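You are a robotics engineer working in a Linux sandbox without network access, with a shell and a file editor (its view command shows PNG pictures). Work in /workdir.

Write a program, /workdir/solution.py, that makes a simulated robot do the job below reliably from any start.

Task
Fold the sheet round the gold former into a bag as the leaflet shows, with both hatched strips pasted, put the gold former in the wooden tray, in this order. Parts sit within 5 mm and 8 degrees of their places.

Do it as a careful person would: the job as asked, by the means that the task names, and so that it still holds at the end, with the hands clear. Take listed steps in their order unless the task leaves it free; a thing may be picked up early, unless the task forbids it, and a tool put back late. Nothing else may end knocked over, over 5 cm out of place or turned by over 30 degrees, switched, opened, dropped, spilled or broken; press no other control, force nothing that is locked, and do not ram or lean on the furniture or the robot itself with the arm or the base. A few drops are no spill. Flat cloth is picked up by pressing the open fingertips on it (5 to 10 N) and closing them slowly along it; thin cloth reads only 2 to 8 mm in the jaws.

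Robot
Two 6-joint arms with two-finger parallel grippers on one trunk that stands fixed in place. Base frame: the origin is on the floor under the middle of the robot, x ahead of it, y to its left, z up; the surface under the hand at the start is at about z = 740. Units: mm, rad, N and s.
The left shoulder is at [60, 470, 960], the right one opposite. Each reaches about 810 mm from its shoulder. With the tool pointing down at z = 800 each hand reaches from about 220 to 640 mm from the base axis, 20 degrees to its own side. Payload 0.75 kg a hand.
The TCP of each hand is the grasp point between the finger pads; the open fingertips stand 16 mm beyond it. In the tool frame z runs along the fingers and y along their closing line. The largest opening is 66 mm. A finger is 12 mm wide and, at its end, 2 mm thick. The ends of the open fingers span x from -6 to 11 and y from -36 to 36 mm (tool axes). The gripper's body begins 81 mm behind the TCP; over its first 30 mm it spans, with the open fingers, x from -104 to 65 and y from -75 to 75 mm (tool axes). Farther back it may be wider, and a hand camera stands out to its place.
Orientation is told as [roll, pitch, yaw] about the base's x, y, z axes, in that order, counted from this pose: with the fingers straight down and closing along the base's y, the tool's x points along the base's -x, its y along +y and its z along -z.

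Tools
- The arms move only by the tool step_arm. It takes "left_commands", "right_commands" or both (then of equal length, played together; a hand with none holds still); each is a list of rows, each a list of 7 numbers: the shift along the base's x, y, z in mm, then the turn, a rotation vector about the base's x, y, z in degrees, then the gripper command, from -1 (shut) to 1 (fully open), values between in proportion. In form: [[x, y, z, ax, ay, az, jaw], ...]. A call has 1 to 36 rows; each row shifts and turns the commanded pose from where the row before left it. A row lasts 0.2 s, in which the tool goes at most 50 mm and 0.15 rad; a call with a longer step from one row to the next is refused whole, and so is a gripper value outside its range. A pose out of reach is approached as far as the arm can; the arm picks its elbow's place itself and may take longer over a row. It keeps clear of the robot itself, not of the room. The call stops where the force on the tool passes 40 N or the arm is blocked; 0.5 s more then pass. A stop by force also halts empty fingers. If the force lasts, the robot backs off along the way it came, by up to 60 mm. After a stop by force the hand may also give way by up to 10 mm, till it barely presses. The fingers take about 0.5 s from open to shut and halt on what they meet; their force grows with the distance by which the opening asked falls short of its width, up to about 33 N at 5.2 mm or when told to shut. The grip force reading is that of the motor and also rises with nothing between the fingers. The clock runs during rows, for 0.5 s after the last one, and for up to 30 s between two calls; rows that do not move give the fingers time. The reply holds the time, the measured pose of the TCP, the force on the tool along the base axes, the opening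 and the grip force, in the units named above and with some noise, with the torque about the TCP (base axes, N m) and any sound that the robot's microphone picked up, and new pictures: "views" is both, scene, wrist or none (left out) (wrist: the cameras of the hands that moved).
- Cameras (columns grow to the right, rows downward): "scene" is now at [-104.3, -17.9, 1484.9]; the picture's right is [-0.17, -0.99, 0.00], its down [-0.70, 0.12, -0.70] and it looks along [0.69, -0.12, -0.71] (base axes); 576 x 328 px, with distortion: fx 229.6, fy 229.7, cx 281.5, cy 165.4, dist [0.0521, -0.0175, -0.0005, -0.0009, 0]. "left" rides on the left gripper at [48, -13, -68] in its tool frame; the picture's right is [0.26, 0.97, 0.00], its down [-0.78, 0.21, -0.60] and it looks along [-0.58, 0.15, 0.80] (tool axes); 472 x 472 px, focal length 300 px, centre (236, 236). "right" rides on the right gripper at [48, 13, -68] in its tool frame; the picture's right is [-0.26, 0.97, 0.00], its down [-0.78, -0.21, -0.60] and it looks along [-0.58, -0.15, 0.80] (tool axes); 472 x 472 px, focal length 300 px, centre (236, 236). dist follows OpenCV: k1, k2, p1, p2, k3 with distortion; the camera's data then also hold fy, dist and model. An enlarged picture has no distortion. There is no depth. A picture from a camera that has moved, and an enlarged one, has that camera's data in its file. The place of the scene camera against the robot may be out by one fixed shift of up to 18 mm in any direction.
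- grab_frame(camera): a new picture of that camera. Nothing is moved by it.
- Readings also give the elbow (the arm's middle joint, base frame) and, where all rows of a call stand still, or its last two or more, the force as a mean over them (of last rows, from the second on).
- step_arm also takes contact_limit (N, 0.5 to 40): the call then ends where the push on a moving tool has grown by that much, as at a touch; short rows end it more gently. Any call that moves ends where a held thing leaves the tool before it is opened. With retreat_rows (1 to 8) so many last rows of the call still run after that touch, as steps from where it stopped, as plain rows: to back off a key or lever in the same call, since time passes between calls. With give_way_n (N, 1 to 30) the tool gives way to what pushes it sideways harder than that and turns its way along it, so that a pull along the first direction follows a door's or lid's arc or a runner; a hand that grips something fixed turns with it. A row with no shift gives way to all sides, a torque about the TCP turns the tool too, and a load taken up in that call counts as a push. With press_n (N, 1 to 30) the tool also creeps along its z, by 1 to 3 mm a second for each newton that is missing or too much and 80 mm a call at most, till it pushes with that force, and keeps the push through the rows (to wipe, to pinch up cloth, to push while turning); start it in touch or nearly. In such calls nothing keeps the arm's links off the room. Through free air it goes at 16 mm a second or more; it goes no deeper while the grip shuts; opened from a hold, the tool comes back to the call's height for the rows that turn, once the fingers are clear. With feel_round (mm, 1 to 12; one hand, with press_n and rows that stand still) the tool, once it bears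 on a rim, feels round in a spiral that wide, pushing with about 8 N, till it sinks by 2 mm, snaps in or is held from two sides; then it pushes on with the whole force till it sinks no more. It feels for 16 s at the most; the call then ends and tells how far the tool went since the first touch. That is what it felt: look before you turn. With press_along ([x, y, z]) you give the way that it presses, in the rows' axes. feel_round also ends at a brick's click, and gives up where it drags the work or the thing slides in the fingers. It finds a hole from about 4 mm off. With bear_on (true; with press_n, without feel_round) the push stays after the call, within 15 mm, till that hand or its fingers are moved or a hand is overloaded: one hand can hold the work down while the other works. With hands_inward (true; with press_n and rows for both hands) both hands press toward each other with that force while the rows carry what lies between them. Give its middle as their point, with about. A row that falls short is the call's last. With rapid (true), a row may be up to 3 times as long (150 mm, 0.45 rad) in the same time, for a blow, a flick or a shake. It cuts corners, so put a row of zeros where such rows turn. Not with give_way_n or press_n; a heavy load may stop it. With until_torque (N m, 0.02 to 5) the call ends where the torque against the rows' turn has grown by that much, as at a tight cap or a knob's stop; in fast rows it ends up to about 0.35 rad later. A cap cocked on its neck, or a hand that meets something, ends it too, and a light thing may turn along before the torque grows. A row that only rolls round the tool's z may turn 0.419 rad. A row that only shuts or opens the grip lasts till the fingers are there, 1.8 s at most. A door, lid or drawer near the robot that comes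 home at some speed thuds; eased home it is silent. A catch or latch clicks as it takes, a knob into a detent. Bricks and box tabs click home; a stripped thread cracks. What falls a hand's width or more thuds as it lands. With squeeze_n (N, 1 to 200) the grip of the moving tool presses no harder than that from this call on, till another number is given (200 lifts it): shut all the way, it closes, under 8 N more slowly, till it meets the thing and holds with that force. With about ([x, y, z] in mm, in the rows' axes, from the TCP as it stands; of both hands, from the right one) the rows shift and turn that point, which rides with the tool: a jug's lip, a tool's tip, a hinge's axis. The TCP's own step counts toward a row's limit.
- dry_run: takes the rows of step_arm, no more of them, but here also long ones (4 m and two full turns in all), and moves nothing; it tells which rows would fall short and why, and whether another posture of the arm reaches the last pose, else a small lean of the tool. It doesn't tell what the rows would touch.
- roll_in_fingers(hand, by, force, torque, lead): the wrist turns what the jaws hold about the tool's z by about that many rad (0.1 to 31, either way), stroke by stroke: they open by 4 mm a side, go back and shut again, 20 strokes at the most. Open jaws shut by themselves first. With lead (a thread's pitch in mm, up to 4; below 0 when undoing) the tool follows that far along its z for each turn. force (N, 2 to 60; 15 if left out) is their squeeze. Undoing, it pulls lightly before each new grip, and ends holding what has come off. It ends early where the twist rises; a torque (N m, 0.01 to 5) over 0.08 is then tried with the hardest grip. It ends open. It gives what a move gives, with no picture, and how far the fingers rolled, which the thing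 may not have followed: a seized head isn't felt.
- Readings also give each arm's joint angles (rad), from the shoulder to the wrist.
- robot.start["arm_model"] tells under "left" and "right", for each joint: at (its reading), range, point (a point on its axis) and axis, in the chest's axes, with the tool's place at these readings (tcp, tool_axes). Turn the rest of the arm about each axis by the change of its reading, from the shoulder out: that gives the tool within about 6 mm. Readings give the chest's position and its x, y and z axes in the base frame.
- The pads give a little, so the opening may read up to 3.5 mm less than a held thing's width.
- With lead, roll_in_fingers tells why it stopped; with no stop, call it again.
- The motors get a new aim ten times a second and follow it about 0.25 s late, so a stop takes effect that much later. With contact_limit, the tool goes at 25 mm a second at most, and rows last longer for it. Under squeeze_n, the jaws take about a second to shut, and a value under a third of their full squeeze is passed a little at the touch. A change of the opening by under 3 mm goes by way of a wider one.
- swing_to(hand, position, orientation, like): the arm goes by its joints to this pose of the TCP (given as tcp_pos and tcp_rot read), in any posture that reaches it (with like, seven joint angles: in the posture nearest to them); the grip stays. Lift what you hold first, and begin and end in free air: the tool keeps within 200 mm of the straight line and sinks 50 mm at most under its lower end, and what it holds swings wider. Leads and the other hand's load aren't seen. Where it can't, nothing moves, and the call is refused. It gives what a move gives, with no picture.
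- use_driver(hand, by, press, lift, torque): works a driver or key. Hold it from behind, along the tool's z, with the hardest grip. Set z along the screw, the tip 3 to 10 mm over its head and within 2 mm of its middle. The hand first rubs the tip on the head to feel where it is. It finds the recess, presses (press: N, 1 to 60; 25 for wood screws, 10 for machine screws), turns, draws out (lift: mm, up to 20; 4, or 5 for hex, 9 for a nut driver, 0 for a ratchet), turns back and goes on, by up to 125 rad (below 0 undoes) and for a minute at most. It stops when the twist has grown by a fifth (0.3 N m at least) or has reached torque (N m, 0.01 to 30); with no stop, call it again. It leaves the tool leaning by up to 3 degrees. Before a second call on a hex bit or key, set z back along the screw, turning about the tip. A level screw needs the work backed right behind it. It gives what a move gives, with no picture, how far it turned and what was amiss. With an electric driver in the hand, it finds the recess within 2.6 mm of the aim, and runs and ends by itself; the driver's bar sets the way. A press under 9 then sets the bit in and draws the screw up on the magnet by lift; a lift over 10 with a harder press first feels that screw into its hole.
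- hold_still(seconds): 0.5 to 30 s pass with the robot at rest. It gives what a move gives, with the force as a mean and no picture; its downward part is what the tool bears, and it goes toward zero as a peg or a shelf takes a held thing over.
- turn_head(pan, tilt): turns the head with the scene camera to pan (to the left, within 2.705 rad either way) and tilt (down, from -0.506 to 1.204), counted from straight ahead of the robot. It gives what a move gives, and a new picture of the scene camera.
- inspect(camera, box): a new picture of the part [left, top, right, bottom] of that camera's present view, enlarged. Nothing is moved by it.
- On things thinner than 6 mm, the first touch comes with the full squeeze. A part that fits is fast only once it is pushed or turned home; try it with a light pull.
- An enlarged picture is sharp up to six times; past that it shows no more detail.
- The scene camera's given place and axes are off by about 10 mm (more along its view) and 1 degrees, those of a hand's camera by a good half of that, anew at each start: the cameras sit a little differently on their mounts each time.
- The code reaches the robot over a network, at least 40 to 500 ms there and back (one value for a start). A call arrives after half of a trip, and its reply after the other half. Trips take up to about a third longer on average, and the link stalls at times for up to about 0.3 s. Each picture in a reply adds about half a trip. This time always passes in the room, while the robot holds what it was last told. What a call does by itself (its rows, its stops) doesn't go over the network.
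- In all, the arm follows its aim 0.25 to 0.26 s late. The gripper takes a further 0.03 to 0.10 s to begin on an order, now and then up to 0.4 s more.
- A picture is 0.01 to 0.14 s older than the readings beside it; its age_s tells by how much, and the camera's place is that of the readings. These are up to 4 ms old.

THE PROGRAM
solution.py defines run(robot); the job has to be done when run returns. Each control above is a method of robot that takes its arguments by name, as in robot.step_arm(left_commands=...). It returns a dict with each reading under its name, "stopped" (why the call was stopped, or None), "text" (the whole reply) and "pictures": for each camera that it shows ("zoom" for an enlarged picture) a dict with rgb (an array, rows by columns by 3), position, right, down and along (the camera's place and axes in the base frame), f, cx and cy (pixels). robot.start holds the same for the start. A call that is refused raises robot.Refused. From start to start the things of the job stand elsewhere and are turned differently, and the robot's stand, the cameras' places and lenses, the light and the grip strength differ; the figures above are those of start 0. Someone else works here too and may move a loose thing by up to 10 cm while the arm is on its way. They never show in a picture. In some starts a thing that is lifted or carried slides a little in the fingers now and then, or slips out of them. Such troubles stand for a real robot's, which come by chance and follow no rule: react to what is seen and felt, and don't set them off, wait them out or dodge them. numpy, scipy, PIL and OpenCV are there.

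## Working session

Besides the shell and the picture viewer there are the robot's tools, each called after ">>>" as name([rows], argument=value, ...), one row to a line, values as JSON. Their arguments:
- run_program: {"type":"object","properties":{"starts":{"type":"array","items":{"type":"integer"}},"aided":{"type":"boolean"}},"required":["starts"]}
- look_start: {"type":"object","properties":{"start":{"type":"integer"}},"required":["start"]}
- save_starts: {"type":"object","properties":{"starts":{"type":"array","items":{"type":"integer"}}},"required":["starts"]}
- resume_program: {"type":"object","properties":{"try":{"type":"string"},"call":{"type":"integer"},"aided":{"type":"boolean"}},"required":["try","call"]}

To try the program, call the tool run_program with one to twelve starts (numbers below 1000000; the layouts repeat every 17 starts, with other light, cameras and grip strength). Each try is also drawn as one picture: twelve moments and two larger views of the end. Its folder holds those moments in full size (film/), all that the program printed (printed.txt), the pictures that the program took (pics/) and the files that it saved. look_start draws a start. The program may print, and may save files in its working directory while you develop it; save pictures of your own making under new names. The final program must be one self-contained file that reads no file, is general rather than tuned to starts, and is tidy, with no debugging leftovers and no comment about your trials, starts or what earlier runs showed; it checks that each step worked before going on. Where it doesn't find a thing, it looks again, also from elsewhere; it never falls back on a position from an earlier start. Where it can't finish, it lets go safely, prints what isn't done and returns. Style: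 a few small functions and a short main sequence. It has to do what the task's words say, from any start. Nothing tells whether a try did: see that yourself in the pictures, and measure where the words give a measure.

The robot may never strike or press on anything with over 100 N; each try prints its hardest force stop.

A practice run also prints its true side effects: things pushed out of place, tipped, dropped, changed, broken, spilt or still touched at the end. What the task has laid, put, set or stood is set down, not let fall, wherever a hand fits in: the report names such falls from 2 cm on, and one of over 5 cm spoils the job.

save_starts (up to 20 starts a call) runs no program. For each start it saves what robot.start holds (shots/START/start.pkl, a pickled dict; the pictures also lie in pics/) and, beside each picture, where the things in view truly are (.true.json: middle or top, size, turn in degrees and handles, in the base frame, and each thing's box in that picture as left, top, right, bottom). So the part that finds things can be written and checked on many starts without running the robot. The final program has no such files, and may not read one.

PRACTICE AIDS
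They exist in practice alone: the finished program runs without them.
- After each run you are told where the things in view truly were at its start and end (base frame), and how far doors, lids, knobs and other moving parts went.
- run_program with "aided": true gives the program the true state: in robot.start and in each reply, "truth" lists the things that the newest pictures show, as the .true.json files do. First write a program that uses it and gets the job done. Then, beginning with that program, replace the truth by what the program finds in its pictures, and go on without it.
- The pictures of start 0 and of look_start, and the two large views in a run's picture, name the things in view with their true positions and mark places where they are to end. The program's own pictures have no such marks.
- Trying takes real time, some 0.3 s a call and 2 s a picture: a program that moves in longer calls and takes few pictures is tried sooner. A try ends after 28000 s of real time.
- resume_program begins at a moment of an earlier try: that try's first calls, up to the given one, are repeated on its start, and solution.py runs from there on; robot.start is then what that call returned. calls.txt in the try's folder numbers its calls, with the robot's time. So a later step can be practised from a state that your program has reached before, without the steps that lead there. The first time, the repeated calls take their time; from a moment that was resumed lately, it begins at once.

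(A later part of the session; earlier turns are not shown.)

>>> run_program(starts=[239,240,241,242,243,244])

```text
start 239: the program ran to its end; ended at 807 s after 343 calls; force stops 0; side effects: none; picture: runs/103_start239/film.png
truly, at the start (base frame, mm): white scored sheet middle [397.0, 165.0, 740.0], turned -63.0 degrees; gold former middle [427.0, 180.0, 765.0], turned -63.0 degrees; tray top [438.0, -116.0, 745.0], turned -68.0 degrees; paste bottle middle [430.0, 430.0, 821.0], turned -90.0 degrees; white scored sheet right point flap middle [369.0, 8.0, 759.0], turned to -0.0 degrees (shut 90.0, open 0.0); white scored sheet left back flap middle [340.0, 279.0, 760.0], turned to 6.4 degrees (shut 90.0, open 0.0); wooden tray middle [438.0, -116.0, 750.0], turned -68.0 degrees; white scored sheet right tuck flap middle [349.0, 56.0, 746.0], turned to -0.0 degrees (shut 90.0, open 0.0); white scored sheet left side flap middle [364.0, 232.0, 745.0], turned to 11.4 degrees (shut 90.0, open 0.0); white scored sheet right back flap middle [456.0, 50.0, 760.0], turned to 6.4 degrees (shut 90.0, open 0.0); white scored sheet left point flap middle [254.0, 234.0, 759.0], turned to -0.0 degrees (shut 90.0, open 0.0); white scored sheet left tuck flap middle [281.0, 190.0, 745.0], turned to -0.0 degrees (shut 90.0, open 0.0); white scored sheet right side flap middle [432.0, 98.0, 746.0], turned to 11.4 degrees (shut 90.0, open 0.0); white scored sheet bottom flap middle [305.0, 118.0, 748.0], turned to 19.9 degrees (shut 90.0, open 0.0)
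truly, at the end (base frame, mm): white scored sheet middle [329.0, 283.0, 740.0], turned -175.0 degrees; gold former middle [441.0, -115.0, 769.0], turned 112.0 degrees; paste bottle middle [432.0, 431.0, 821.0], turned -89.0 degrees; white scored sheet left point flap middle [343.0, 364.0, 774.0], turned to 89.5 degrees (shut 90.0, open 0.0); white scored sheet left tuck flap middle [359.0, 364.0, 765.0], turned to 89.0 degrees (shut 90.0, open 0.0); white scored sheet right point flap middle [301.0, 361.0, 776.0], turned to 89.9 degrees (shut 90.0, open 0.0); white scored sheet bottom flap middle [323.0, 364.0, 763.0], turned to 90.5 degrees (shut 90.0, open 0.0); white scored sheet left back flap middle [348.0, 283.0, 790.0], turned to 89.4 degrees (shut 90.0, open 0.0); white scored sheet right tuck flap middle [287.0, 358.0, 766.0], turned to 89.2 degrees (shut 90.0, open 0.0); white scored sheet right back flap middle [310.0, 280.0, 791.0], turned to 90.6 degrees (shut 90.0, open 0.0); white scored sheet right side flap middle [280.0, 277.0, 766.0], turned to 90.2 degrees (shut 90.0, open 0.0)
truly, parts that move: white scored sheet right point flap turns from 90 (shut) to 0 (open) degrees: -0 at the start, -0 to 90.6 on the way, 89.9 at the end; white scored sheet left back flap turns from 90 (shut) to 0 (open) degrees: 6.4 at the start, 6.4 to 89.4 on the way, 89.4 at the end; white scored sheet right tuck flap turns from 90 (shut) to 0 (open) degrees: -0 at the start, -0 to 89.8 on the way, 89.2 at the end; white scored sheet left side flap turns from 90 (shut) to 0 (open) degrees: 11.4 at the start, 11.4 to 91.7 on the way, 91.4 at the end; white scored sheet right back flap turns from 90 (shut) to 0 (open) degrees: 6.4 at the start, 4.9 to 90.9 on the way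, 90.6 at the end; white scored sheet left point flap turns from 90 (shut) to 0 (open) degrees: -0 at the start, -0 to 90.6 on the way, 89.5 at the end; white scored sheet left tuck flap turns from 90 (shut) to 0 (open) degrees: -0 at the start, -0 to 89.9 on the way, 89 at the end; white scored sheet right side flap turns from 90 (shut) to 0 (open) degrees: 11.4 at the start, 8.2 to 90.2 on the way, 90.2 at the end
The bag is folded and pasted, and the former lies in the tray.

start 240: the program ran to its end; ended at 830 s after 326 calls; force stops 0; side effects: none; picture: runs/103_start240/film.png
truly, at the start (base frame, mm): white scored sheet middle [441.0, 115.0, 740.0], turned 129.0 degrees; gold former middle [415.0, 93.0, 765.0], turned 129.0 degrees; tray top [557.0, -287.0, 745.0], turned -103.0 degrees; white scored sheet right back flap middle [358.0, 214.0, 760.0], turned to 6.4 degrees (shut 90.0, open 0.0); white scored sheet right side flap middle [392.0, 172.0, 746.0], turned to 11.4 degrees (shut 90.0, open 0.0); paste bottle middle [480.0, 330.0, 821.0], turned -90.0 degrees; white scored sheet right point flap middle [434.0, 274.0, 759.0], turned to -0.0 degrees (shut 90.0, open 0.0); white scored sheet right tuck flap middle [464.0, 231.0, 746.0], turned to -0.0 degrees (shut 90.0, open 0.0); white scored sheet left side flap middle [487.0, 56.0, 745.0], turned to 11.4 degrees (shut 90.0, open 0.0); white scored sheet bottom flap middle [520.0, 180.0, 748.0], turned to 19.9 degrees (shut 90.0, open 0.0); white scored sheet left back flap middle [521.0, 15.0, 760.0], turned to 6.4 degrees (shut 90.0, open 0.0); white scored sheet left tuck flap middle [559.0, 115.0, 745.0], turned to -0.0 degrees (shut 90.0, open 0.0); white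 scored sheet left point flap middle [595.0, 78.0, 759.0], turned to -0.0 degrees (shut 90.0, open 0.0)
truly, at the end (base frame, mm): white scored sheet middle [385.0, 150.0, 740.0], turned -179.0 degrees; gold former middle [558.0, -287.0, 769.0], turned 77.0 degrees; tray top [557.0, -287.0, 745.0], turned -103.0 degrees; paste bottle middle [480.0, 331.0, 821.0], turned -90.0 degrees; white scored sheet left point flap middle [404.0, 231.0, 774.0], turned to 89.9 degrees (shut 90.0, open 0.0); white scored sheet right point flap middle [362.0, 229.0, 776.0], turned to 89.9 degrees (shut 90.0, open 0.0); white scored sheet left tuck flap middle [419.0, 230.0, 765.0], turned to 89.2 degrees (shut 90.0, open 0.0); white scored sheet bottom flap middle [383.0, 231.0, 763.0], turned to 90.5 degrees (shut 90.0, open 0.0); white scored sheet right tuck flap middle [347.0, 228.0, 766.0], turned to 89.2 degrees (shut 90.0, open 0.0); wooden tray middle [557.0, -287.0, 750.0], turned -103.0 degrees; white scored sheet left back flap middle [404.0, 149.0, 790.0], turned to 89.7 degrees (shut 90.0, open 0.0); white scored sheet right back flap middle [366.0, 149.0, 791.0], turned to 90.3 degrees (shut 90.0, open 0.0)
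truly, parts that move: white scored sheet right back flap turns from 90 (shut) to 0 (open) degrees: 6.4 at the start, 5.7 to 90.3 on the way, 90.3 at the end; white scored sheet right side flap turns from 90 (shut) to 0 (open) degrees: 11.4 at the start, 10 to 91.2 on the way, 90.6 at the end; white scored sheet right point flap turns from 90 (shut) to 0 (open) degrees: -0 at the start, -0 to 90.6 on the way, 89.9 at the end; white scored sheet right tuck flap turns from 90 (shut) to 0 (open) degrees: -0 at the start, -0 to 89.9 on the way, 89.2 at the end; white scored sheet left side flap turns from 90 (shut) to 0 (open) degrees: 11.4 at the start, 11.4 to 91.1 on the way, 91.1 at the end; white scored sheet bottom flap turns from 90 (shut) to 0 (open) degrees: 19.9 at the start, 16.6 to 90.5 on the way, 90.5 at the end; white scored sheet left back flap turns from 90 (shut) to 0 (open) degrees: 6.4 at the start, 6.4 to 89.8 on the way, 89.7 at the end; white scored sheet left tuck flap turns from 90 (shut) to 0 (open) degrees: -0 at the start, -0 to 89.9 on the way, 89.2 at the end
The bag is folded and pasted, and the former lies in the tray.

start 241: the program ran to its end; ended at 823 s after 337 calls; force stops 0; side effects: none; picture: runs/103_start241/film.png
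truly, at the start (base frame, mm): white scored sheet middle [461.0, 129.0, 740.0], turned 142.0 degrees; gold former middle [440.0, 102.0, 765.0], turned 142.0 degrees; tray top [426.0, -216.0, 745.0], turned -87.0 degrees; paste bottle middle [480.0, 330.0, 821.0], turned -90.0 degrees; white scored sheet right point flap middle [419.0, 283.0, 759.0], turned to -0.0 degrees (shut 90.0, open 0.0); white scored sheet right tuck flap middle [458.0, 248.0, 746.0], turned to -0.0 degrees (shut 90.0, open 0.0); white scored sheet right back flap middle [358.0, 207.0, 760.0], turned to 6.4 degrees (shut 90.0, open 0.0); white scored sheet bottom flap middle [524.0, 209.0, 748.0], turned to 19.9 degrees (shut 90.0, open 0.0); white scored sheet right side flap middle [401.0, 174.0, 746.0], turned to 11.4 degrees (shut 90.0, open 0.0); white scored sheet left tuck flap middle [576.0, 155.0, 745.0], turned to -0.0 degrees (shut 90.0, open 0.0); white scored sheet left side flap middle [519.0, 82.0, 745.0], turned to 11.4 degrees (shut 90.0, open 0.0); wooden tray middle [426.0, -216.0, 750.0], turned -87.0 degrees; white scored sheet left point flap middle [619.0, 127.0, 759.0], turned to -0.0 degrees (shut 90.0, open 0.0); white scored sheet left back flap middle [561.0, 49.0, 760.0], turned to 6.4 degrees (shut 90.0, open 0.0); leaflet middle [774.0, 94.0, 873.0], turned -77.0 degrees
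truly, at the end (base frame, mm): white scored sheet middle [460.0, 185.0, 740.0], turned 165.0 degrees; gold former middle [429.0, -217.0, 769.0], turned 93.0 degrees; tray top [426.0, -216.0, 745.0], turned -87.0 degrees; wooden tray middle [426.0, -216.0, 750.0], turned -87.0 degrees
truly, parts that move: white scored sheet right point flap turns from 90 (shut) to 0 (open) degrees: -0 at the start, -0 to 90.6 on the way, 89.2 at the end; white scored sheet right tuck flap turns from 90 (shut) to 0 (open) degrees: -0 at the start, -0 to 89.8 on the way, 88.9 at the end; white scored sheet right back flap turns from 90 (shut) to 0 (open) degrees: 6.4 at the start, 5.8 to 90.9 on the way, 90.7 at the end; white scored sheet bottom flap turns from 90 (shut) to 0 (open) degrees: 19.9 at the start, 16.5 to 89.8 on the way, 89.8 at the end; white scored sheet right side flap turns from 90 (shut) to 0 (open) degrees: 11.4 at the start, 10.5 to 90.3 on the way, 90.2 at the end; white scored sheet left tuck flap turns from 90 (shut) to 0 (open) degrees: -0 at the start, -0 to 89.8 on the way, 88.9 at the end; white scored sheet left side flap turns from 90 (shut) to 0 (open) degrees: 11.4 at the start, 11.4 to 91.7 on the way, 91.5 at the end; white scored sheet left point flap turns from 90 (shut) to 0 (open) degrees: -0 at the start, -0 to 90.5 on the way, 89.2 at the end
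The bag is folded and pasted, and the former lies in the tray.

start 242: the program ran to its end; ended at 870 s after 346 calls; force stops 0; side effects: none; picture: runs/103_start242/film.png
truly, at the start (base frame, mm): white scored sheet middle [348.0, 166.0, 740.0], turned -94.0 degrees; gold former middle [381.0, 163.0, 765.0], turned -94.0 degrees; tray top [399.0, -83.0, 745.0], turned -95.0 degrees; paste bottle middle [430.0, 430.0, 821.0], turned -90.0 degrees; white scored sheet left back flap middle [357.0, 293.0, 760.0], turned to 6.4 degrees (shut 90.0, open 0.0); white scored sheet left side flap middle [354.0, 240.0, 745.0], turned to 11.4 degrees (shut 90.0, open 0.0); white scored sheet left point flap middle [261.0, 298.0, 759.0], turned to -0.0 degrees (shut 90.0, open 0.0); white scored sheet right back flap middle [340.0, 37.0, 760.0], turned to 6.4 degrees (shut 90.0, open 0.0); white scored sheet right point flap middle [243.0, 45.0, 759.0], turned to -0.0 degrees (shut 90.0, open 0.0); white scored sheet left tuck flap middle [261.0, 246.0, 745.0], turned to -0.0 degrees (shut 90.0, open 0.0); white scored sheet right tuck flap middle [251.0, 97.0, 746.0], turned to -0.0 degrees (shut 90.0, open 0.0); leaflet middle [764.0, 250.0, 873.0], turned -101.0 degrees; white scored sheet right side flap middle [344.0, 91.0, 746.0], turned to 11.4 degrees (shut 90.0, open 0.0); wooden tray middle [399.0, -83.0, 750.0], turned -95.0 degrees; white scored sheet bottom flap middle [245.0, 173.0, 748.0], turned to 19.9 degrees (shut 90.0, open 0.0); banded paper ream middle [740.0, 610.0, 751.0], turned 2.0 degrees
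truly, at the end (base frame, mm): white scored sheet middle [342.0, 328.0, 740.0], turned 172.0 degrees; gold former middle [399.0, -83.0, 769.0], turned 85.0 degrees; paste bottle middle [429.0, 430.0, 821.0], turned -89.0 degrees; white scored sheet left point flap middle [374.0, 404.0, 774.0], turned to 90.0 degrees (shut 90.0, open 0.0); white scored sheet right point flap middle [333.0, 410.0, 776.0], turned to 90.0 degrees (shut 90.0, open 0.0); white scored sheet left tuck flap middle [389.0, 401.0, 765.0], turned to 89.2 degrees (shut 90.0, open 0.0); white scored sheet left back flap middle [361.0, 324.0, 790.0], turned to 90.6 degrees (shut 90.0, open 0.0); white scored sheet bottom flap middle [353.0, 408.0, 763.0], turned to 90.5 degrees (shut 90.0, open 0.0); white scored sheet right back flap middle [324.0, 330.0, 791.0], turned to 89.4 degrees (shut 90.0, open 0.0); white scored sheet right tuck flap middle [317.0, 411.0, 766.0], turned to 89.2 degrees (shut 90.0, open 0.0); white scored sheet left side flap middle [391.0, 320.0, 766.0], turned to 90.2 degrees (shut 90.0, open 0.0); white scored sheet right side flap middle [293.0, 334.0, 766.0], turned to 91.4 degrees (shut 90.0, open 0.0)
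truly, parts that move: white scored sheet left back flap turns from 90 (shut) to 0 (open) degrees: 6.4 at the start, 6.4 to 90.9 on the way, 90.6 at the end; white scored sheet left side flap turns from 90 (shut) to 0 (open) degrees: 11.4 at the start, 11.4 to 91.7 on the way, 90.2 at the end; white scored sheet left point flap turns from 90 (shut) to 0 (open) degrees: -0 at the start, -0 to 90.6 on the way, 90 at the end; white scored sheet right back flap turns from 90 (shut) to 0 (open) degrees: 6.4 at the start, 5.2 to 90.9 on the way, 89.4 at the end; white scored sheet right point flap turns from 90 (shut) to 0 (open) degrees: -0 at the start, -0 to 90.6 on the way, 90 at the end; white scored sheet left tuck flap turns from 90 (shut) to 0 (open) degrees: -0 at the start, -0 to 89.9 on the way, 89.2 at the end; white scored sheet right tuck flap turns from 90 (shut) to 0 (open) degrees: -0 at the start, -0 to 89.8 on the way, 89.2 at the end; white scored sheet right side flap turns from 90 (shut) to 0 (open) degrees: 11.4 at the start, 9 to 91.7 on the way, 91.4 at the end
The bag is folded and pasted, and the former lies in the tray.

start 243: the program ran to its end; ended at 839 s after 357 calls; force stops 0; side effects: none; picture: runs/103_start243/film.png
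truly, at the start (base frame, mm): white scored sheet middle [410.0, 79.0, 740.0], turned -20.0 degrees; gold former middle [422.0, 111.0, 765.0], turned -20.0 degrees; tray top [384.0, -198.0, 745.0], turned -72.0 degrees; white scored sheet left back flap middle [290.0, 124.0, 760.0], turned to 6.4 degrees (shut 90.0, open 0.0); white scored sheet left side flap middle [341.0, 106.0, 745.0], turned to 11.4 degrees (shut 90.0, open 0.0); paste bottle middle [380.0, 430.0, 821.0], turned -90.0 degrees; white scored sheet left point flap middle [259.0, 32.0, 759.0], turned to -0.0 degrees (shut 90.0, open 0.0); white scored sheet right side flap middle [481.0, 55.0, 746.0], turned to 11.4 degrees (shut 90.0, open 0.0); white scored sheet left tuck flap middle [309.0, 18.0, 745.0], turned to -0.0 degrees (shut 90.0, open 0.0); wooden tray middle [384.0, -198.0, 750.0], turned -72.0 degrees; white scored sheet bottom flap middle [375.0, -17.0, 748.0], turned to 19.9 degrees (shut 90.0, open 0.0); white scored sheet right back flap middle [532.0, 36.0, 760.0], turned to 6.4 degrees (shut 90.0, open 0.0); white scored sheet right tuck flap middle [449.0, -33.0, 746.0], turned to -0.0 degrees (shut 90.0, open 0.0); white scored sheet right point flap middle [497.0, -55.0, 759.0], turned to -0.0 degrees (shut 90.0, open 0.0); leaflet middle [733.0, 130.0, 873.0], turned -88.0 degrees
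truly, at the end (base frame, mm): white scored sheet middle [371.0, 239.0, 740.0], turned -165.0 degrees; gold former middle [384.0, -197.0, 769.0], turned 108.0 degrees; paste bottle middle [378.0, 429.0, 821.0], turned -86.0 degrees; white scored sheet left point flap middle [371.0, 322.0, 774.0], turned to 90.5 degrees (shut 90.0, open 0.0); white scored sheet left tuck flap middle [386.0, 325.0, 765.0], turned to 89.8 degrees (shut 90.0, open 0.0); white scored sheet right point flap middle [331.0, 311.0, 776.0], turned to 90.3 degrees (shut 90.0, open 0.0); white scored sheet bottom flap middle [350.0, 318.0, 763.0], turned to 90.5 degrees (shut 90.0, open 0.0); white scored sheet right tuck flap middle [316.0, 306.0, 766.0], turned to 89.6 degrees (shut 90.0, open 0.0); white scored sheet left back flap middle [390.0, 243.0, 790.0], turned to 89.9 degrees (shut 90.0, open 0.0); white scored sheet right back flap middle [353.0, 233.0, 792.0], turned to 89.3 degrees (shut 90.0, open 0.0); white scored sheet left side flap middle [420.0, 251.0, 766.0], turned to 90.9 degrees (shut 90.0, open 0.0); white scored sheet right side flap middle [324.0, 225.0, 766.0], turned to 90.7 degrees (shut 90.0, open 0.0)
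truly, parts that move: white scored sheet left back flap turns from 90 (shut) to 0 (open) degrees: 6.4 at the start, 6.4 to 89.9 on the way, 89.9 at the end; white scored sheet left side flap turns from 90 (shut) to 0 (open) degrees: 11.4 at the start, 11.4 to 91.3 on the way, 90.9 at the end; white scored sheet left point flap turns from 90 (shut) to 0 (open) degrees: -0 at the start, -0 to 90.6 on the way, 90.5 at the end; white scored sheet right side flap turns from 90 (shut) to 0 (open) degrees: 11.4 at the start, 8.2 to 90.8 on the way, 90.7 at the end; white scored sheet left tuck flap turns from 90 (shut) to 0 (open) degrees: -0 at the start, -0 to 89.9 on the way, 89.8 at the end; white scored sheet bottom flap turns from 90 (shut) to 0 (open) degrees: 19.9 at the start, 16.4 to 90.5 on the way, 90.5 at the end; white scored sheet right back flap turns from 90 (shut) to 0 (open) degrees: 6.4 at the start, 4.9 to 89.6 on the way, 89.3 at the end; white scored sheet right tuck flap turns from 90 (shut) to 0 (open) degrees: -0 at the start, -0 to 89.8 on the way, 89.6 at the end
The bag is folded and pasted, and the former lies in the tray.

start 244: the program ran to its end; ended at 772 s after 332 calls; force stops 0; side effects: none; picture: runs/103_start244/film.png
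truly, at the start (base frame, mm): white scored sheet middle [387.0, 248.0, 740.0], turned -149.0 degrees; gold former middle [405.0, 219.0, 765.0], turned -149.0 degrees; tray top [366.0, -133.0, 745.0], turned -86.0 degrees; white scored sheet right back flap middle [277.0, 180.0, 760.0], turned to 6.4 degrees (shut 90.0, open 0.0); wooden tray middle [366.0, -133.0, 750.0], turned -86.0 degrees; white scored sheet right side flap middle [323.0, 208.0, 746.0], turned to 11.4 degrees (shut 90.0, open 0.0); paste bottle middle [330.0, 480.0, 821.0], turned -90.0 degrees; white scored sheet bottom flap middle [335.0, 336.0, 748.0], turned to 19.9 degrees (shut 90.0, open 0.0); white scored sheet left tuck flap middle [404.0, 365.0, 745.0], turned to -0.0 degrees (shut 90.0, open 0.0); white scored sheet right tuck flap middle [276.0, 288.0, 746.0], turned to -0.0 degrees (shut 90.0, open 0.0); white scored sheet left side flap middle [452.0, 285.0, 745.0], turned to 11.4 degrees (shut 90.0, open 0.0); white scored sheet right point flap middle [229.0, 265.0, 759.0], turned to -0.0 degrees (shut 90.0, open 0.0); white scored sheet left point flap middle [447.0, 394.0, 759.0], turned to -0.0 degrees (shut 90.0, open 0.0); white scored sheet left back flap middle [498.0, 312.0, 760.0], turned to 6.4 degrees (shut 90.0, open 0.0); leaflet middle [651.0, 199.0, 873.0], turned -89.0 degrees
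truly, at the end (base frame, mm): white scored sheet middle [397.0, 303.0, 740.0], turned -176.0 degrees; gold former middle [368.0, -134.0, 769.0], turned 95.0 degrees; paste bottle middle [330.0, 479.0, 821.0], turned -90.0 degrees; white scored sheet left point flap middle [412.0, 384.0, 774.0], turned to 90.0 degrees (shut 90.0, open 0.0); white scored sheet right point flap middle [370.0, 381.0, 776.0], turned to 90.0 degrees (shut 90.0, open 0.0); white scored sheet left tuck flap middle [428.0, 384.0, 765.0], turned to 89.2 degrees (shut 90.0, open 0.0); white scored sheet bottom flap middle [392.0, 384.0, 763.0], turned to 90.5 degrees (shut 90.0, open 0.0); white scored sheet right tuck flap middle [356.0, 379.0, 766.0], turned to 89.2 degrees (shut 90.0, open 0.0); white scored sheet left back flap middle [415.0, 303.0, 790.0], turned to 89.3 degrees (shut 90.0, open 0.0); white scored sheet right back flap middle [378.0, 301.0, 791.0], turned to 90.7 degrees (shut 90.0, open 0.0); white scored sheet left side flap middle [446.0, 305.0, 766.0], turned to 91.5 degrees (shut 90.0, open 0.0); white scored sheet right side flap middle [347.0, 298.0, 766.0], turned to 90.2 degrees (shut 90.0, open 0.0)
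truly, parts that move: white scored sheet right back flap turns from 90 (shut) to 0 (open) degrees: 6.4 at the start, 5.2 to 90.9 on the way, 90.7 at the end; white scored sheet right side flap turns from 90 (shut) to 0 (open) degrees: 11.4 at the start, 9.5 to 90.2 on the way, 90.2 at the end; white scored sheet bottom flap turns from 90 (shut) to 0 (open) degrees: 19.9 at the start, 12.7 to 90.5 on the way, 90.5 at the end; white scored sheet left tuck flap turns from 90 (shut) to 0 (open) degrees: -0 at the start, -0 to 89.9 on the way, 89.2 at the end; white scored sheet right tuck flap turns from 90 (shut) to 0 (open) degrees: -0 at the start, -0 to 89.9 on the way, 89.2 at the end; white scored sheet left side flap turns from 90 (shut) to 0 (open) degrees: 11.4 at the start, 11.4 to 91.6 on the way, 91.5 at the end; white scored sheet right point flap turns from 90 (shut) to 0 (open) degrees: -0 at the start, -0 to 90.6 on the way, 90 at the end; white scored sheet left point flap turns from 90 (shut) to 0 (open) degrees: -0 at the start, -0 to 90.6 on the way, 90 at the end
The bag is folded and pasted, and the former lies in the tray.
```

```bash
cd /workdir; cat runs/103_start*/printed.txt; ls runs/103_start241/film
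```

```text
The bag is folded and pasted, and the former lies in the tray.
The bag is folded and pasted, and the former lies in the tray.
The bag is folded and pasted, and the former lies in the tray.
The bag is folded and pasted, and the former lies in the tray.
The bag is folded and pasted, and the former lies in the tray.
The bag is folded and pasted, and the former lies in the tray.
00_0s.png
01_34s.png
02_63s.png
03_104s.png
04_139s.png
05_195s.png
06_254s.png
07_317s.png
08_393s.png
09_553s.png
10_683s.png
11_823s.png
```

View /workdir/runs/103_start241/film.png

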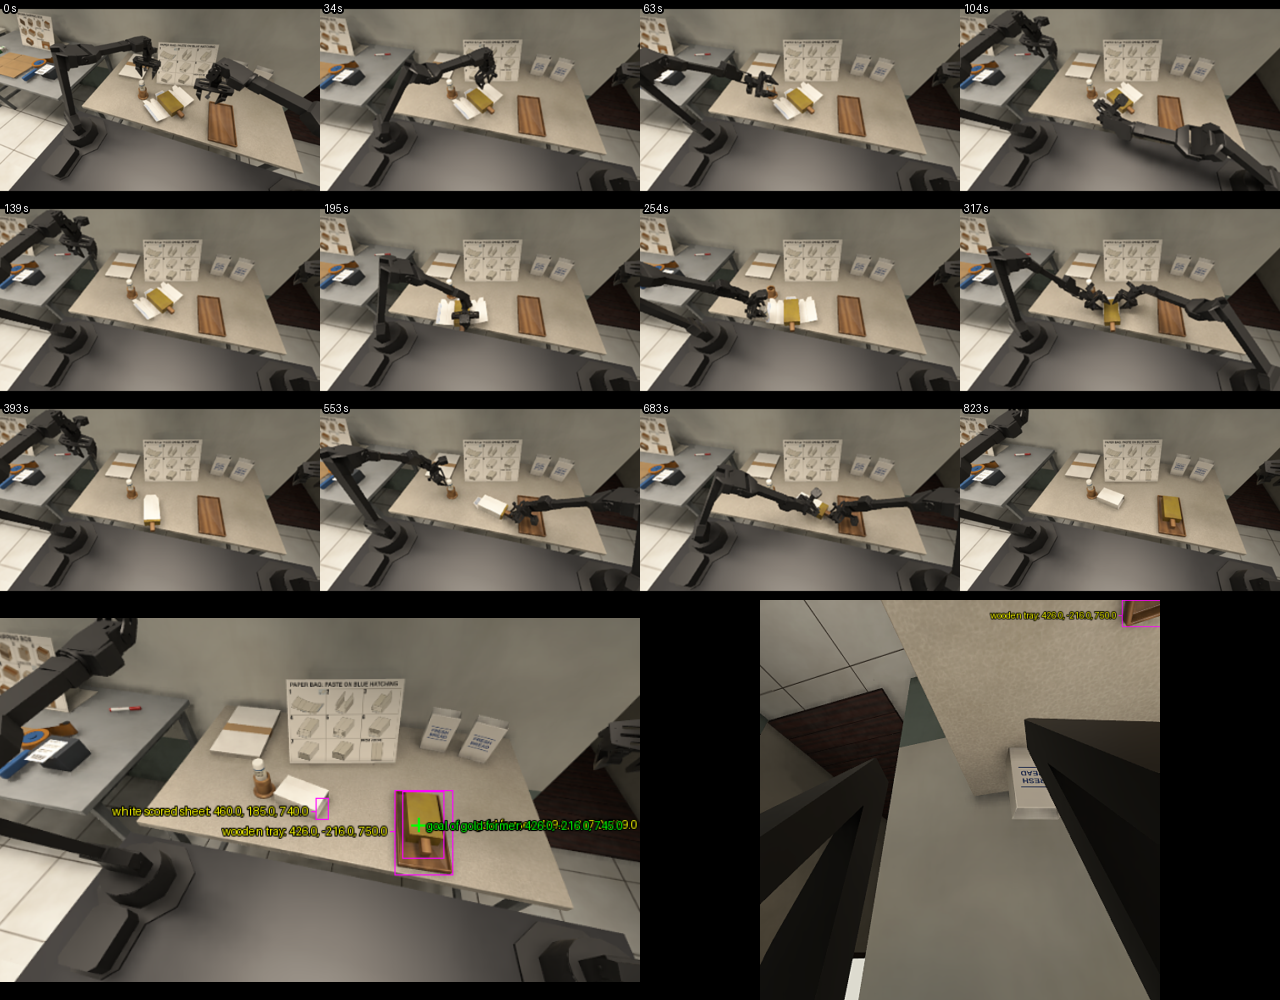

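>>> run_program(starts=[245,246,247,248,249,250])

```text
start 245: the program ran to its end; ended at 874 s after 365 calls; force stops 1, the hardest at 40 N; side effects: gold former was let fall 2 cm into its place; picture: runs/104_start245/film.png
truly, at the start (base frame, mm): white scored sheet middle [419.0, 119.0, 740.0], turned -147.0 degrees; gold former middle [437.0, 91.0, 765.0], turned -147.0 degrees; tray top [532.0, -175.0, 745.0], turned -90.0 degrees; white scored sheet right back flap middle [310.0, 49.0, 760.0], turned to 6.4 degrees (shut 90.0, open 0.0); white scored sheet right side flap middle [356.0, 78.0, 746.0], turned to 11.4 degrees (shut 90.0, open 0.0); white scored sheet right point flap middle [260.0, 132.0, 759.0], turned to -0.0 degrees (shut 90.0, open 0.0); wooden tray middle [532.0, -175.0, 750.0], turned -90.0 degrees; white scored sheet right tuck flap middle [306.0, 157.0, 746.0], turned to -0.0 degrees (shut 90.0, open 0.0); white scored sheet bottom flap middle [364.0, 206.0, 748.0], turned to 19.9 degrees (shut 90.0, open 0.0); white scored sheet left tuck flap middle [432.0, 237.0, 745.0], turned to -0.0 degrees (shut 90.0, open 0.0); white scored sheet left side flap middle [482.0, 158.0, 745.0], turned to 11.4 degrees (shut 90.0, open 0.0); white scored sheet left point flap middle [474.0, 268.0, 759.0], turned to -0.0 degrees (shut 90.0, open 0.0); white scored sheet left back flap middle [527.0, 187.0, 760.0], turned to 6.4 degrees (shut 90.0, open 0.0); paste bottle middle [480.0, 430.0, 821.0], turned -90.0 degrees
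truly, at the end (base frame, mm): white scored sheet middle [408.0, 269.0, 740.0], turned -170.0 degrees; gold former middle [549.0, 34.0, 764.0], turned -173.0 degrees; tray top [532.0, -175.0, 745.0], turned -90.0 degrees; paste bottle middle [480.0, 431.0, 821.0], turned -90.0 degrees; white scored sheet left point flap middle [415.0, 351.0, 774.0], turned to 90.1 degrees (shut 90.0, open 0.0); white scored sheet right point flap middle [374.0, 344.0, 776.0], turned to 90.1 degrees (shut 90.0, open 0.0); white scored sheet left tuck flap middle [430.0, 352.0, 765.0], turned to 89.3 degrees (shut 90.0, open 0.0); white scored sheet bottom flap middle [394.0, 349.0, 763.0], turned to 90.5 degrees (shut 90.0, open 0.0); white scored sheet right tuck flap middle [359.0, 340.0, 766.0], turned to 89.3 degrees (shut 90.0, open 0.0); white scored sheet left back flap middle [427.0, 271.0, 790.0], turned to 90.2 degrees (shut 90.0, open 0.0); white scored sheet right back flap middle [390.0, 264.0, 791.0], turned to 89.9 degrees (shut 90.0, open 0.0); white scored sheet left side flap middle [457.0, 276.0, 766.0], turned to 90.6 degrees (shut 90.0, open 0.0); white scored sheet right side flap middle [359.0, 259.0, 766.0], turned to 91.0 degrees (shut 90.0, open 0.0)
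truly, parts that move: white scored sheet right back flap turns from 90 (shut) to 0 (open) degrees: 6.4 at the start, 4.4 to 90.1 on the way, 89.9 at the end; white scored sheet right side flap turns from 90 (shut) to 0 (open) degrees: 11.4 at the start, 7.7 to 91.1 on the way, 91 at the end; white scored sheet right point flap turns from 90 (shut) to 0 (open) degrees: -0 at the start, -0 to 90.5 on the way, 90.1 at the end; white scored sheet right tuck flap turns from 90 (shut) to 0 (open) degrees: -0 at the start, -0 to 89.8 on the way, 89.3 at the end; white scored sheet bottom flap turns from 90 (shut) to 0 (open) degrees: 19.9 at the start, 16.4 to 90.5 on the way, 90.5 at the end; white scored sheet left tuck flap turns from 90 (shut) to 0 (open) degrees: -0 at the start, -0 to 89.9 on the way, 89.3 at the end; white scored sheet left side flap turns from 90 (shut) to 0 (open) degrees: 11.4 at the start, 11.4 to 91.7 on the way, 90.6 at the end; white scored sheet left point flap turns from 90 (shut) to 0 (open) degrees: -0 at the start, -0 to 90.6 on the way, 90.1 at the end
Trouble while putting the former in the tray: a thing is not where it was expected
Trouble while putting the former in the tray: stopped in row 4 (right hand): the force on the tool passed its limit at 40 N (the readings are from after the stop); the commanded pose is now the measured one
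Trouble while putting the former in the tray: no room for the right hand
Trouble while putting the former in the tray: no room for the right hand
Not done: putting the former in the tray

start 246: the program ran to its end; ended at 861 s after 329 calls; force stops 0; side effects: none; picture: runs/104_start246/film.png
truly, at the start (base frame, mm): white scored sheet middle [408.0, 120.0, 740.0], turned 107.0 degrees; gold former middle [376.0, 110.0, 765.0], turned 107.0 degrees; tray top [405.0, -125.0, 745.0], turned -86.0 degrees; white scored sheet right back flap middle [369.0, 243.0, 760.0], turned to 6.4 degrees (shut 90.0, open 0.0); white scored sheet right side flap middle [384.0, 191.0, 746.0], turned to 11.4 degrees (shut 90.0, open 0.0); wooden tray middle [405.0, -125.0, 750.0], turned -86.0 degrees; white scored sheet right point flap middle [462.0, 270.0, 759.0], turned to -0.0 degrees (shut 90.0, open 0.0); white scored sheet right tuck flap middle [474.0, 219.0, 746.0], turned to -0.0 degrees (shut 90.0, open 0.0); white scored sheet left back flap middle [446.0, -3.0, 760.0], turned to 6.4 degrees (shut 90.0, open 0.0); paste bottle middle [380.0, 430.0, 821.0], turned -90.0 degrees; white scored sheet bottom flap middle [506.0, 150.0, 748.0], turned to 19.9 degrees (shut 90.0, open 0.0); white scored sheet left side flap middle [429.0, 48.0, 745.0], turned to 11.4 degrees (shut 90.0, open 0.0); white scored sheet left tuck flap middle [518.0, 76.0, 745.0], turned to -0.0 degrees (shut 90.0, open 0.0); white scored sheet left point flap middle [537.0, 28.0, 759.0], turned to -0.0 degrees (shut 90.0, open 0.0); leaflet middle [687.0, 233.0, 873.0], turned -95.0 degrees
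truly, at the end (base frame, mm): white scored sheet middle [332.0, 285.0, 740.0], turned -169.0 degrees; gold former middle [404.0, -124.0, 769.0], turned 94.0 degrees; paste bottle middle [380.0, 429.0, 821.0], turned -90.0 degrees; white scored sheet left point flap middle [338.0, 368.0, 774.0], turned to 88.9 degrees (shut 90.0, open 0.0); white scored sheet left tuck flap middle [353.0, 370.0, 765.0], turned to 88.7 degrees (shut 90.0, open 0.0); white scored sheet right point flap middle [296.0, 360.0, 776.0], turned to 88.8 degrees (shut 90.0, open 0.0); white scored sheet bottom flap middle [317.0, 366.0, 763.0], turned to 89.0 degrees (shut 90.0, open 0.0); white scored sheet left back flap middle [351.0, 288.0, 790.0], turned to 89.5 degrees (shut 90.0, open 0.0); white scored sheet right back flap middle [314.0, 281.0, 792.0], turned to 89.8 degrees (shut 90.0, open 0.0); white scored sheet right tuck flap middle [282.0, 356.0, 766.0], turned to 88.7 degrees (shut 90.0, open 0.0); white scored sheet right side flap middle [284.0, 275.0, 766.0], turned to 90.4 degrees (shut 90.0, open 0.0)
truly, parts that move: white scored sheet right back flap turns from 90 (shut) to 0 (open) degrees: 6.4 at the start, 5.5 to 90.3 on the way, 89.8 at the end; white scored sheet right side flap turns from 90 (shut) to 0 (open) degrees: 11.4 at the start, 9.9 to 90.5 on the way, 90.4 at the end; white scored sheet right point flap turns from 90 (shut) to 0 (open) degrees: -0 at the start, -0 to 90.6 on the way, 88.8 at the end; white scored sheet right tuck flap turns from 90 (shut) to 0 (open) degrees: -0 at the start, -0 to 89.9 on the way, 88.7 at the end; white scored sheet left back flap turns from 90 (shut) to 0 (open) degrees: 6.4 at the start, 6.4 to 89.6 on the way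, 89.5 at the end; white scored sheet bottom flap turns from 90 (shut) to 0 (open) degrees: 19.9 at the start, 13.9 to 89 on the way, 89 at the end; white scored sheet left side flap turns from 90 (shut) to 0 (open) degrees: 11.4 at the start, 11.4 to 91.7 on the way, 91.2 at the end; white scored sheet left tuck flap turns from 90 (shut) to 0 (open) degrees: -0 at the start, -0 to 89.8 on the way, 88.7 at the end
The bag is folded and pasted, and the former lies in the tray.

start 247: the program ran to its end; ended at 949 s after 355 calls; force stops 0; side effects: none; picture: runs/104_start247/film.png
truly, at the start (base frame, mm): white scored sheet middle [359.0, 3.0, 740.0], turned 106.0 degrees; gold former middle [327.0, -6.0, 765.0], turned 106.0 degrees; tray top [470.0, -242.0, 745.0], turned -96.0 degrees; white scored sheet right back flap middle [323.0, 127.0, 760.0], turned to 6.4 degrees (shut 90.0, open 0.0); white scored sheet right side flap middle [337.0, 75.0, 746.0], turned to 11.4 degrees (shut 90.0, open 0.0); white scored sheet right point flap middle [417.0, 152.0, 759.0], turned to -0.0 degrees (shut 90.0, open 0.0); wooden tray middle [470.0, -242.0, 750.0], turned -96.0 degrees; white scored sheet right tuck flap middle [427.0, 100.0, 746.0], turned to -0.0 degrees (shut 90.0, open 0.0); white scored sheet left back flap middle [392.0, -120.0, 760.0], turned to 6.4 degrees (shut 90.0, open 0.0); white scored sheet bottom flap middle [458.0, 31.0, 748.0], turned to 19.9 degrees (shut 90.0, open 0.0); white scored sheet left side flap middle [378.0, -69.0, 745.0], turned to 11.4 degrees (shut 90.0, open 0.0); paste bottle middle [380.0, 330.0, 821.0], turned -90.0 degrees; white scored sheet left tuck flap middle [468.0, -44.0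, 745.0], turned to -0.0 degrees (shut 90.0, open 0.0); white scored sheet left point flap middle [485.0, -93.0, 759.0], turned to -0.0 degrees (shut 90.0, open 0.0); leaflet middle [648.0, 83.0, 873.0], turned -95.0 degrees; finished printed bag middle [760.0, -280.0, 820.0], turned -98.0 degrees
truly, at the end (base frame, mm): white scored sheet middle [330.0, 174.0, 740.0], turned -166.0 degrees; gold former middle [473.0, -245.0, 769.0], turned 84.0 degrees; tray top [470.0, -242.0, 745.0], turned -96.0 degrees; paste bottle middle [379.0, 330.0, 821.0], turned -90.0 degrees; white scored sheet left point flap middle [330.0, 256.0, 774.0], turned to 89.1 degrees (shut 90.0, open 0.0); white scored sheet left tuck flap middle [345.0, 259.0, 765.0], turned to 88.8 degrees (shut 90.0, open 0.0); white scored sheet right point flap middle [289.0, 246.0, 776.0], turned to 89.1 degrees (shut 90.0, open 0.0); white scored sheet bottom flap middle [310.0, 253.0, 763.0], turned to 89.6 degrees (shut 90.0, open 0.0); white scored sheet right tuck flap middle [275.0, 241.0, 766.0], turned to 88.8 degrees (shut 90.0, open 0.0); wooden tray middle [470.0, -242.0, 750.0], turned -96.0 degrees; white scored sheet left back flap middle [348.0, 177.0, 790.0], turned to 89.3 degrees (shut 90.0, open 0.0); white scored sheet right back flap middle [311.0, 168.0, 791.0], turned to 90.7 degrees (shut 90.0, open 0.0); finished printed bag middle [730.0, -430.0, 820.0], turned -107.0 degrees
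truly, parts that move: white scored sheet right back flap turns from 90 (shut) to 0 (open) degrees: 6.4 at the start, 6 to 90.7 on the way, 90.7 at the end; white scored sheet right side flap turns from 90 (shut) to 0 (open) degrees: 11.4 at the start, 10.5 to 90.3 on the way, 90.2 at the end; white scored sheet right point flap turns from 90 (shut) to 0 (open) degrees: -0 at the start, -0 to 90.6 on the way, 89.1 at the end; white scored sheet right tuck flap turns from 90 (shut) to 0 (open) degrees: -0 at the start, -0 to 89.9 on the way, 88.8 at the end; white scored sheet left back flap turns from 90 (shut) to 0 (open) degrees: 6.4 at the start, 6.4 to 89.4 on the way, 89.3 at the end; white scored sheet bottom flap turns from 90 (shut) to 0 (open) degrees: 19.9 at the start, 13.5 to 89.6 on the way, 89.6 at the end; white scored sheet left side flap turns from 90 (shut) to 0 (open) degrees: 11.4 at the start, 11.4 to 91.7 on the way, 91.4 at the end; white scored sheet left tuck flap turns from 90 (shut) to 0 (open) degrees: -0 at the start, -0 to 89.9 on the way, 88.8 at the end
The bag is folded and pasted, and the former lies in the tray.

start 248: the program ran to its end; ended at 812 s after 334 calls; force stops 0; side effects: none; picture: runs/104_start248/film.png
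truly, at the start (base frame, mm): white scored sheet middle [481.0, 98.0, 740.0], turned 125.0 degrees; gold former middle [453.0, 79.0, 765.0], turned 125.0 degrees; tray top [450.0, -181.0, 745.0], turned -87.0 degrees; white scored sheet right back flap middle [405.0, 203.0, 760.0], turned to 6.4 degrees (shut 90.0, open 0.0); white scored sheet right side flap middle [436.0, 159.0, 746.0], turned to 11.4 degrees (shut 90.0, open 0.0); wooden tray middle [450.0, -181.0, 750.0], turned -87.0 degrees; white scored sheet right point flap middle [485.0, 257.0, 759.0], turned to -0.0 degrees (shut 90.0, open 0.0); white scored sheet right tuck flap middle [512.0, 213.0, 746.0], turned to -0.0 degrees (shut 90.0, open 0.0); paste bottle middle [480.0, 380.0, 821.0], turned -90.0 degrees; white scored sheet left side flap middle [523.0, 36.0, 745.0], turned to 11.4 degrees (shut 90.0, open 0.0); white scored sheet bottom flap middle [564.0, 157.0, 748.0], turned to 19.9 degrees (shut 90.0, open 0.0); white scored sheet left back flap middle [554.0, -7.0, 760.0], turned to 6.4 degrees (shut 90.0, open 0.0); white scored sheet left tuck flap middle [599.0, 91.0, 745.0], turned to -0.0 degrees (shut 90.0, open 0.0); white scored sheet left point flap middle [632.0, 51.0, 759.0], turned to -0.0 degrees (shut 90.0, open 0.0)
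truly, at the end (base frame, mm): white scored sheet middle [375.0, 246.0, 740.0], turned 174.0 degrees; gold former middle [454.0, -182.0, 769.0], turned 93.0 degrees; tray top [450.0, -181.0, 745.0], turned -87.0 degrees; paste bottle middle [480.0, 381.0, 821.0], turned -88.0 degrees; white scored sheet right point flap middle [363.0, 327.0, 776.0], turned to 90.0 degrees (shut 90.0, open 0.0); white scored sheet left point flap middle [405.0, 323.0, 774.0], turned to 90.0 degrees (shut 90.0, open 0.0); white scored sheet right tuck flap middle [348.0, 328.0, 766.0], turned to 89.2 degrees (shut 90.0, open 0.0); white scored sheet bottom flap middle [384.0, 326.0, 763.0], turned to 90.5 degrees (shut 90.0, open 0.0); white scored sheet left tuck flap middle [420.0, 320.0, 765.0], turned to 89.2 degrees (shut 90.0, open 0.0); white scored sheet right back flap middle [356.0, 247.0, 791.0], turned to 90.0 degrees (shut 90.0, open 0.0); white scored sheet left back flap middle [394.0, 242.0, 790.0], turned to 90.0 degrees (shut 90.0, open 0.0); white scored sheet right side flap middle [326.0, 250.0, 766.0], turned to 90.9 degrees (shut 90.0, open 0.0); white scored sheet left side flap middle [424.0, 239.0, 766.0], turned to 90.8 degrees (shut 90.0, open 0.0)
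truly, parts that move: white scored sheet right back flap turns from 90 (shut) to 0 (open) degrees: 6.4 at the start, 5.6 to 90.2 on the way, 90 at the end; white scored sheet right side flap turns from 90 (shut) to 0 (open) degrees: 11.4 at the start, 10 to 90.9 on the way, 90.9 at the end; white scored sheet right point flap turns from 90 (shut) to 0 (open) degrees: -0 at the start, -0 to 90.5 on the way, 90 at the end; white scored sheet right tuck flap turns from 90 (shut) to 0 (open) degrees: -0 at the start, -0 to 89.8 on the way, 89.2 at the end; white scored sheet left side flap turns from 90 (shut) to 0 (open) degrees: 11.4 at the start, 11.4 to 91 on the way, 90.8 at the end; white scored sheet bottom flap turns from 90 (shut) to 0 (open) degrees: 19.9 at the start, 16.5 to 90.5 on the way, 90.5 at the end; white scored sheet left back flap turns from 90 (shut) to 0 (open) degrees: 6.4 at the start, 6.4 to 90 on the way, 90 at the end; white scored sheet left tuck flap turns from 90 (shut) to 0 (open) degrees: -0 at the start, -0 to 89.9 on the way, 89.2 at the end
The bag is folded and pasted, and the former lies in the tray.

start 249: the program ran to its end; ended at 850 s after 408 calls; force stops 0; side effects: none; picture: runs/104_start249/film.png
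truly, at the start (base frame, mm): white scored sheet middle [330.0, 203.0, 740.0], turned -97.0 degrees; gold former middle [364.0, 199.0, 765.0], turned -97.0 degrees; tray top [395.0, -82.0, 745.0], turned -72.0 degrees; paste bottle middle [380.0, 430.0, 821.0], turned -90.0 degrees; white scored sheet right back flap middle [315.0, 75.0, 760.0], turned to 6.4 degrees (shut 90.0, open 0.0); wooden tray middle [395.0, -82.0, 750.0], turned -72.0 degrees; white scored sheet left back flap middle [347.0, 330.0, 760.0], turned to 6.4 degrees (shut 90.0, open 0.0); white scored sheet right point flap middle [219.0, 89.0, 759.0], turned to -0.0 degrees (shut 90.0, open 0.0); white scored sheet right side flap middle [322.0, 128.0, 746.0], turned to 11.4 degrees (shut 90.0, open 0.0); white scored sheet left side flap middle [341.0, 277.0, 745.0], turned to 11.4 degrees (shut 90.0, open 0.0); white scored sheet right tuck flap middle [229.0, 140.0, 746.0], turned to -0.0 degrees (shut 90.0, open 0.0); white scored sheet left point flap middle [251.0, 340.0, 759.0], turned to -0.0 degrees (shut 90.0, open 0.0); white scored sheet left tuck flap middle [248.0, 289.0, 745.0], turned to -0.0 degrees (shut 90.0, open 0.0); white scored sheet bottom flap middle [229.0, 216.0, 748.0], turned to 19.9 degrees (shut 90.0, open 0.0); leaflet middle [725.0, 116.0, 873.0], turned -92.0 degrees; banded paper ream middle [690.0, 610.0, 751.0], turned 2.0 degrees
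truly, at the end (base frame, mm): white scored sheet middle [387.0, 284.0, 740.0], turned 159.0 degrees; gold former middle [398.0, -83.0, 769.0], turned 109.0 degrees; paste bottle middle [379.0, 431.0, 821.0], turned -83.0 degrees; white scored sheet right point flap middle [396.0, 366.0, 776.0], turned to 90.0 degrees (shut 90.0, open 0.0); white scored sheet left point flap middle [435.0, 352.0, 774.0], turned to 90.0 degrees (shut 90.0, open 0.0); white scored sheet right tuck flap middle [381.0, 371.0, 766.0], turned to 89.2 degrees (shut 90.0, open 0.0); white scored sheet bottom flap middle [416.0, 360.0, 763.0], turned to 90.5 degrees (shut 90.0, open 0.0); white scored sheet right back flap middle [369.0, 290.0, 791.0], turned to 90.0 degrees (shut 90.0, open 0.0); white scored sheet left tuck flap middle [449.0, 345.0, 765.0], turned to 89.2 degrees (shut 90.0, open 0.0); white scored sheet left back flap middle [405.0, 276.0, 790.0], turned to 90.0 degrees (shut 90.0, open 0.0); white scored sheet right side flap middle [340.0, 300.0, 766.0], turned to 90.9 degrees (shut 90.0, open 0.0); white scored sheet left side flap middle [433.0, 265.0, 766.0], turned to 90.8 degrees (shut 90.0, open 0.0)
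truly, parts that move: white scored sheet right back flap turns from 90 (shut) to 0 (open) degrees: 6.4 at the start, 5.3 to 90.2 on the way, 90 at the end; white scored sheet left back flap turns from 90 (shut) to 0 (open) degrees: 6.4 at the start, 6.4 to 90.1 on the way, 90 at the end; white scored sheet right point flap turns from 90 (shut) to 0 (open) degrees: -0 at the start, -0 to 90.5 on the way, 90 at the end; white scored sheet right side flap turns from 90 (shut) to 0 (open) degrees: 11.4 at the start, 9.9 to 91 on the way, 90.9 at the end; white scored sheet left side flap turns from 90 (shut) to 0 (open) degrees: 11.4 at the start, 11.4 to 91.7 on the way, 90.8 at the end; white scored sheet right tuck flap turns from 90 (shut) to 0 (open) degrees: -0 at the start, -0 to 89.8 on the way, 89.2 at the end; white scored sheet left point flap turns from 90 (shut) to 0 (open) degrees: -0 at the start, -0 to 90.5 on the way, 90 at the end; white scored sheet left tuck flap turns from 90 (shut) to 0 (open) degrees: -0 at the start, -0 to 89.8 on the way, 89.2 at the end
The bag is folded and pasted, and the former lies in the tray.

start 250: the program ran to its end; ended at 826 s after 319 calls; force stops 0; side effects: none; picture: runs/104_start250/film.png
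truly, at the start (base frame, mm): white scored sheet middle [371.0, 152.0, 740.0], turned 145.0 degrees; gold former middle [352.0, 125.0, 765.0], turned 145.0 degrees; tray top [521.0, -205.0, 745.0], turned -91.0 degrees; paste bottle middle [430.0, 380.0, 821.0], turned -90.0 degrees; white scored sheet right point flap middle [322.0, 304.0, 759.0], turned to -0.0 degrees (shut 90.0, open 0.0); white scored sheet right tuck flap middle [362.0, 271.0, 746.0], turned to -0.0 degrees (shut 90.0, open 0.0); white scored sheet bottom flap middle [430.0, 236.0, 748.0], turned to 19.9 degrees (shut 90.0, open 0.0); white scored sheet left back flap middle [475.0, 78.0, 760.0], turned to 6.4 degrees (shut 90.0, open 0.0); white scored sheet right back flap middle [264.0, 226.0, 760.0], turned to 6.4 degrees (shut 90.0, open 0.0); white scored sheet left side flap middle [431.0, 108.0, 745.0], turned to 11.4 degrees (shut 90.0, open 0.0); white scored sheet right side flap middle [309.0, 194.0, 746.0], turned to 11.4 degrees (shut 90.0, open 0.0); white scored sheet left tuck flap middle [485.0, 185.0, 745.0], turned to -0.0 degrees (shut 90.0, open 0.0); wooden tray middle [521.0, -205.0, 750.0], turned -91.0 degrees; white scored sheet left point flap middle [529.0, 158.0, 759.0], turned to -0.0 degrees (shut 90.0, open 0.0); leaflet middle [756.0, 195.0, 873.0], turned -100.0 degrees
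truly, at the end (base frame, mm): white scored sheet middle [333.0, 235.0, 740.0], turned -173.0 degrees; gold former middle [525.0, -206.0, 769.0], turned 88.0 degrees; paste bottle middle [431.0, 380.0, 821.0], turned -88.0 degrees; white scored sheet left point flap middle [343.0, 317.0, 774.0], turned to 90.1 degrees (shut 90.0, open 0.0); white scored sheet left tuck flap middle [359.0, 317.0, 765.0], turned to 89.3 degrees (shut 90.0, open 0.0); white scored sheet right point flap middle [302.0, 312.0, 776.0], turned to 90.1 degrees (shut 90.0, open 0.0); white scored sheet bottom flap middle [323.0, 315.0, 763.0], turned to 90.5 degrees (shut 90.0, open 0.0); white scored sheet right tuck flap middle [287.0, 309.0, 766.0], turned to 89.3 degrees (shut 90.0, open 0.0); white scored sheet left back flap middle [351.0, 236.0, 790.0], turned to 89.1 degrees (shut 90.0, open 0.0); white scored sheet right back flap middle [313.0, 231.0, 791.0], turned to 90.8 degrees (shut 90.0, open 0.0); white scored sheet right side flap middle [283.0, 227.0, 766.0], turned to 90.0 degrees (shut 90.0, open 0.0)
truly, parts that move: white scored sheet right point flap turns from 90 (shut) to 0 (open) degrees: -0 at the start, -0 to 90.5 on the way, 90.1 at the end; white scored sheet right tuck flap turns from 90 (shut) to 0 (open) degrees: -0 at the start, -0 to 89.8 on the way, 89.3 at the end; white scored sheet bottom flap turns from 90 (shut) to 0 (open) degrees: 19.9 at the start, 14.7 to 90.5 on the way, 90.5 at the end; white scored sheet left back flap turns from 90 (shut) to 0 (open) degrees: 6.4 at the start, 6.4 to 89.3 on the way, 89.1 at the end; white scored sheet right back flap turns from 90 (shut) to 0 (open) degrees: 6.4 at the start, 5.9 to 90.9 on the way, 90.8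 at the end; white scored sheet left side flap turns from 90 (shut) to 0 (open) degrees: 11.4 at the start, 11.4 to 91.7 on the way, 91.6 at the end; white scored sheet right side flap turns from 90 (shut) to 0 (open) degrees: 11.4 at the start, 10.4 to 90.2 on the way, 90 at the end; white scored sheet left tuck flap turns from 90 (shut) to 0 (open) degrees: -0 at the start, -0 to 89.9 on the way, 89.3 at the end
The bag is folded and pasted, and the former lies in the tray.
```

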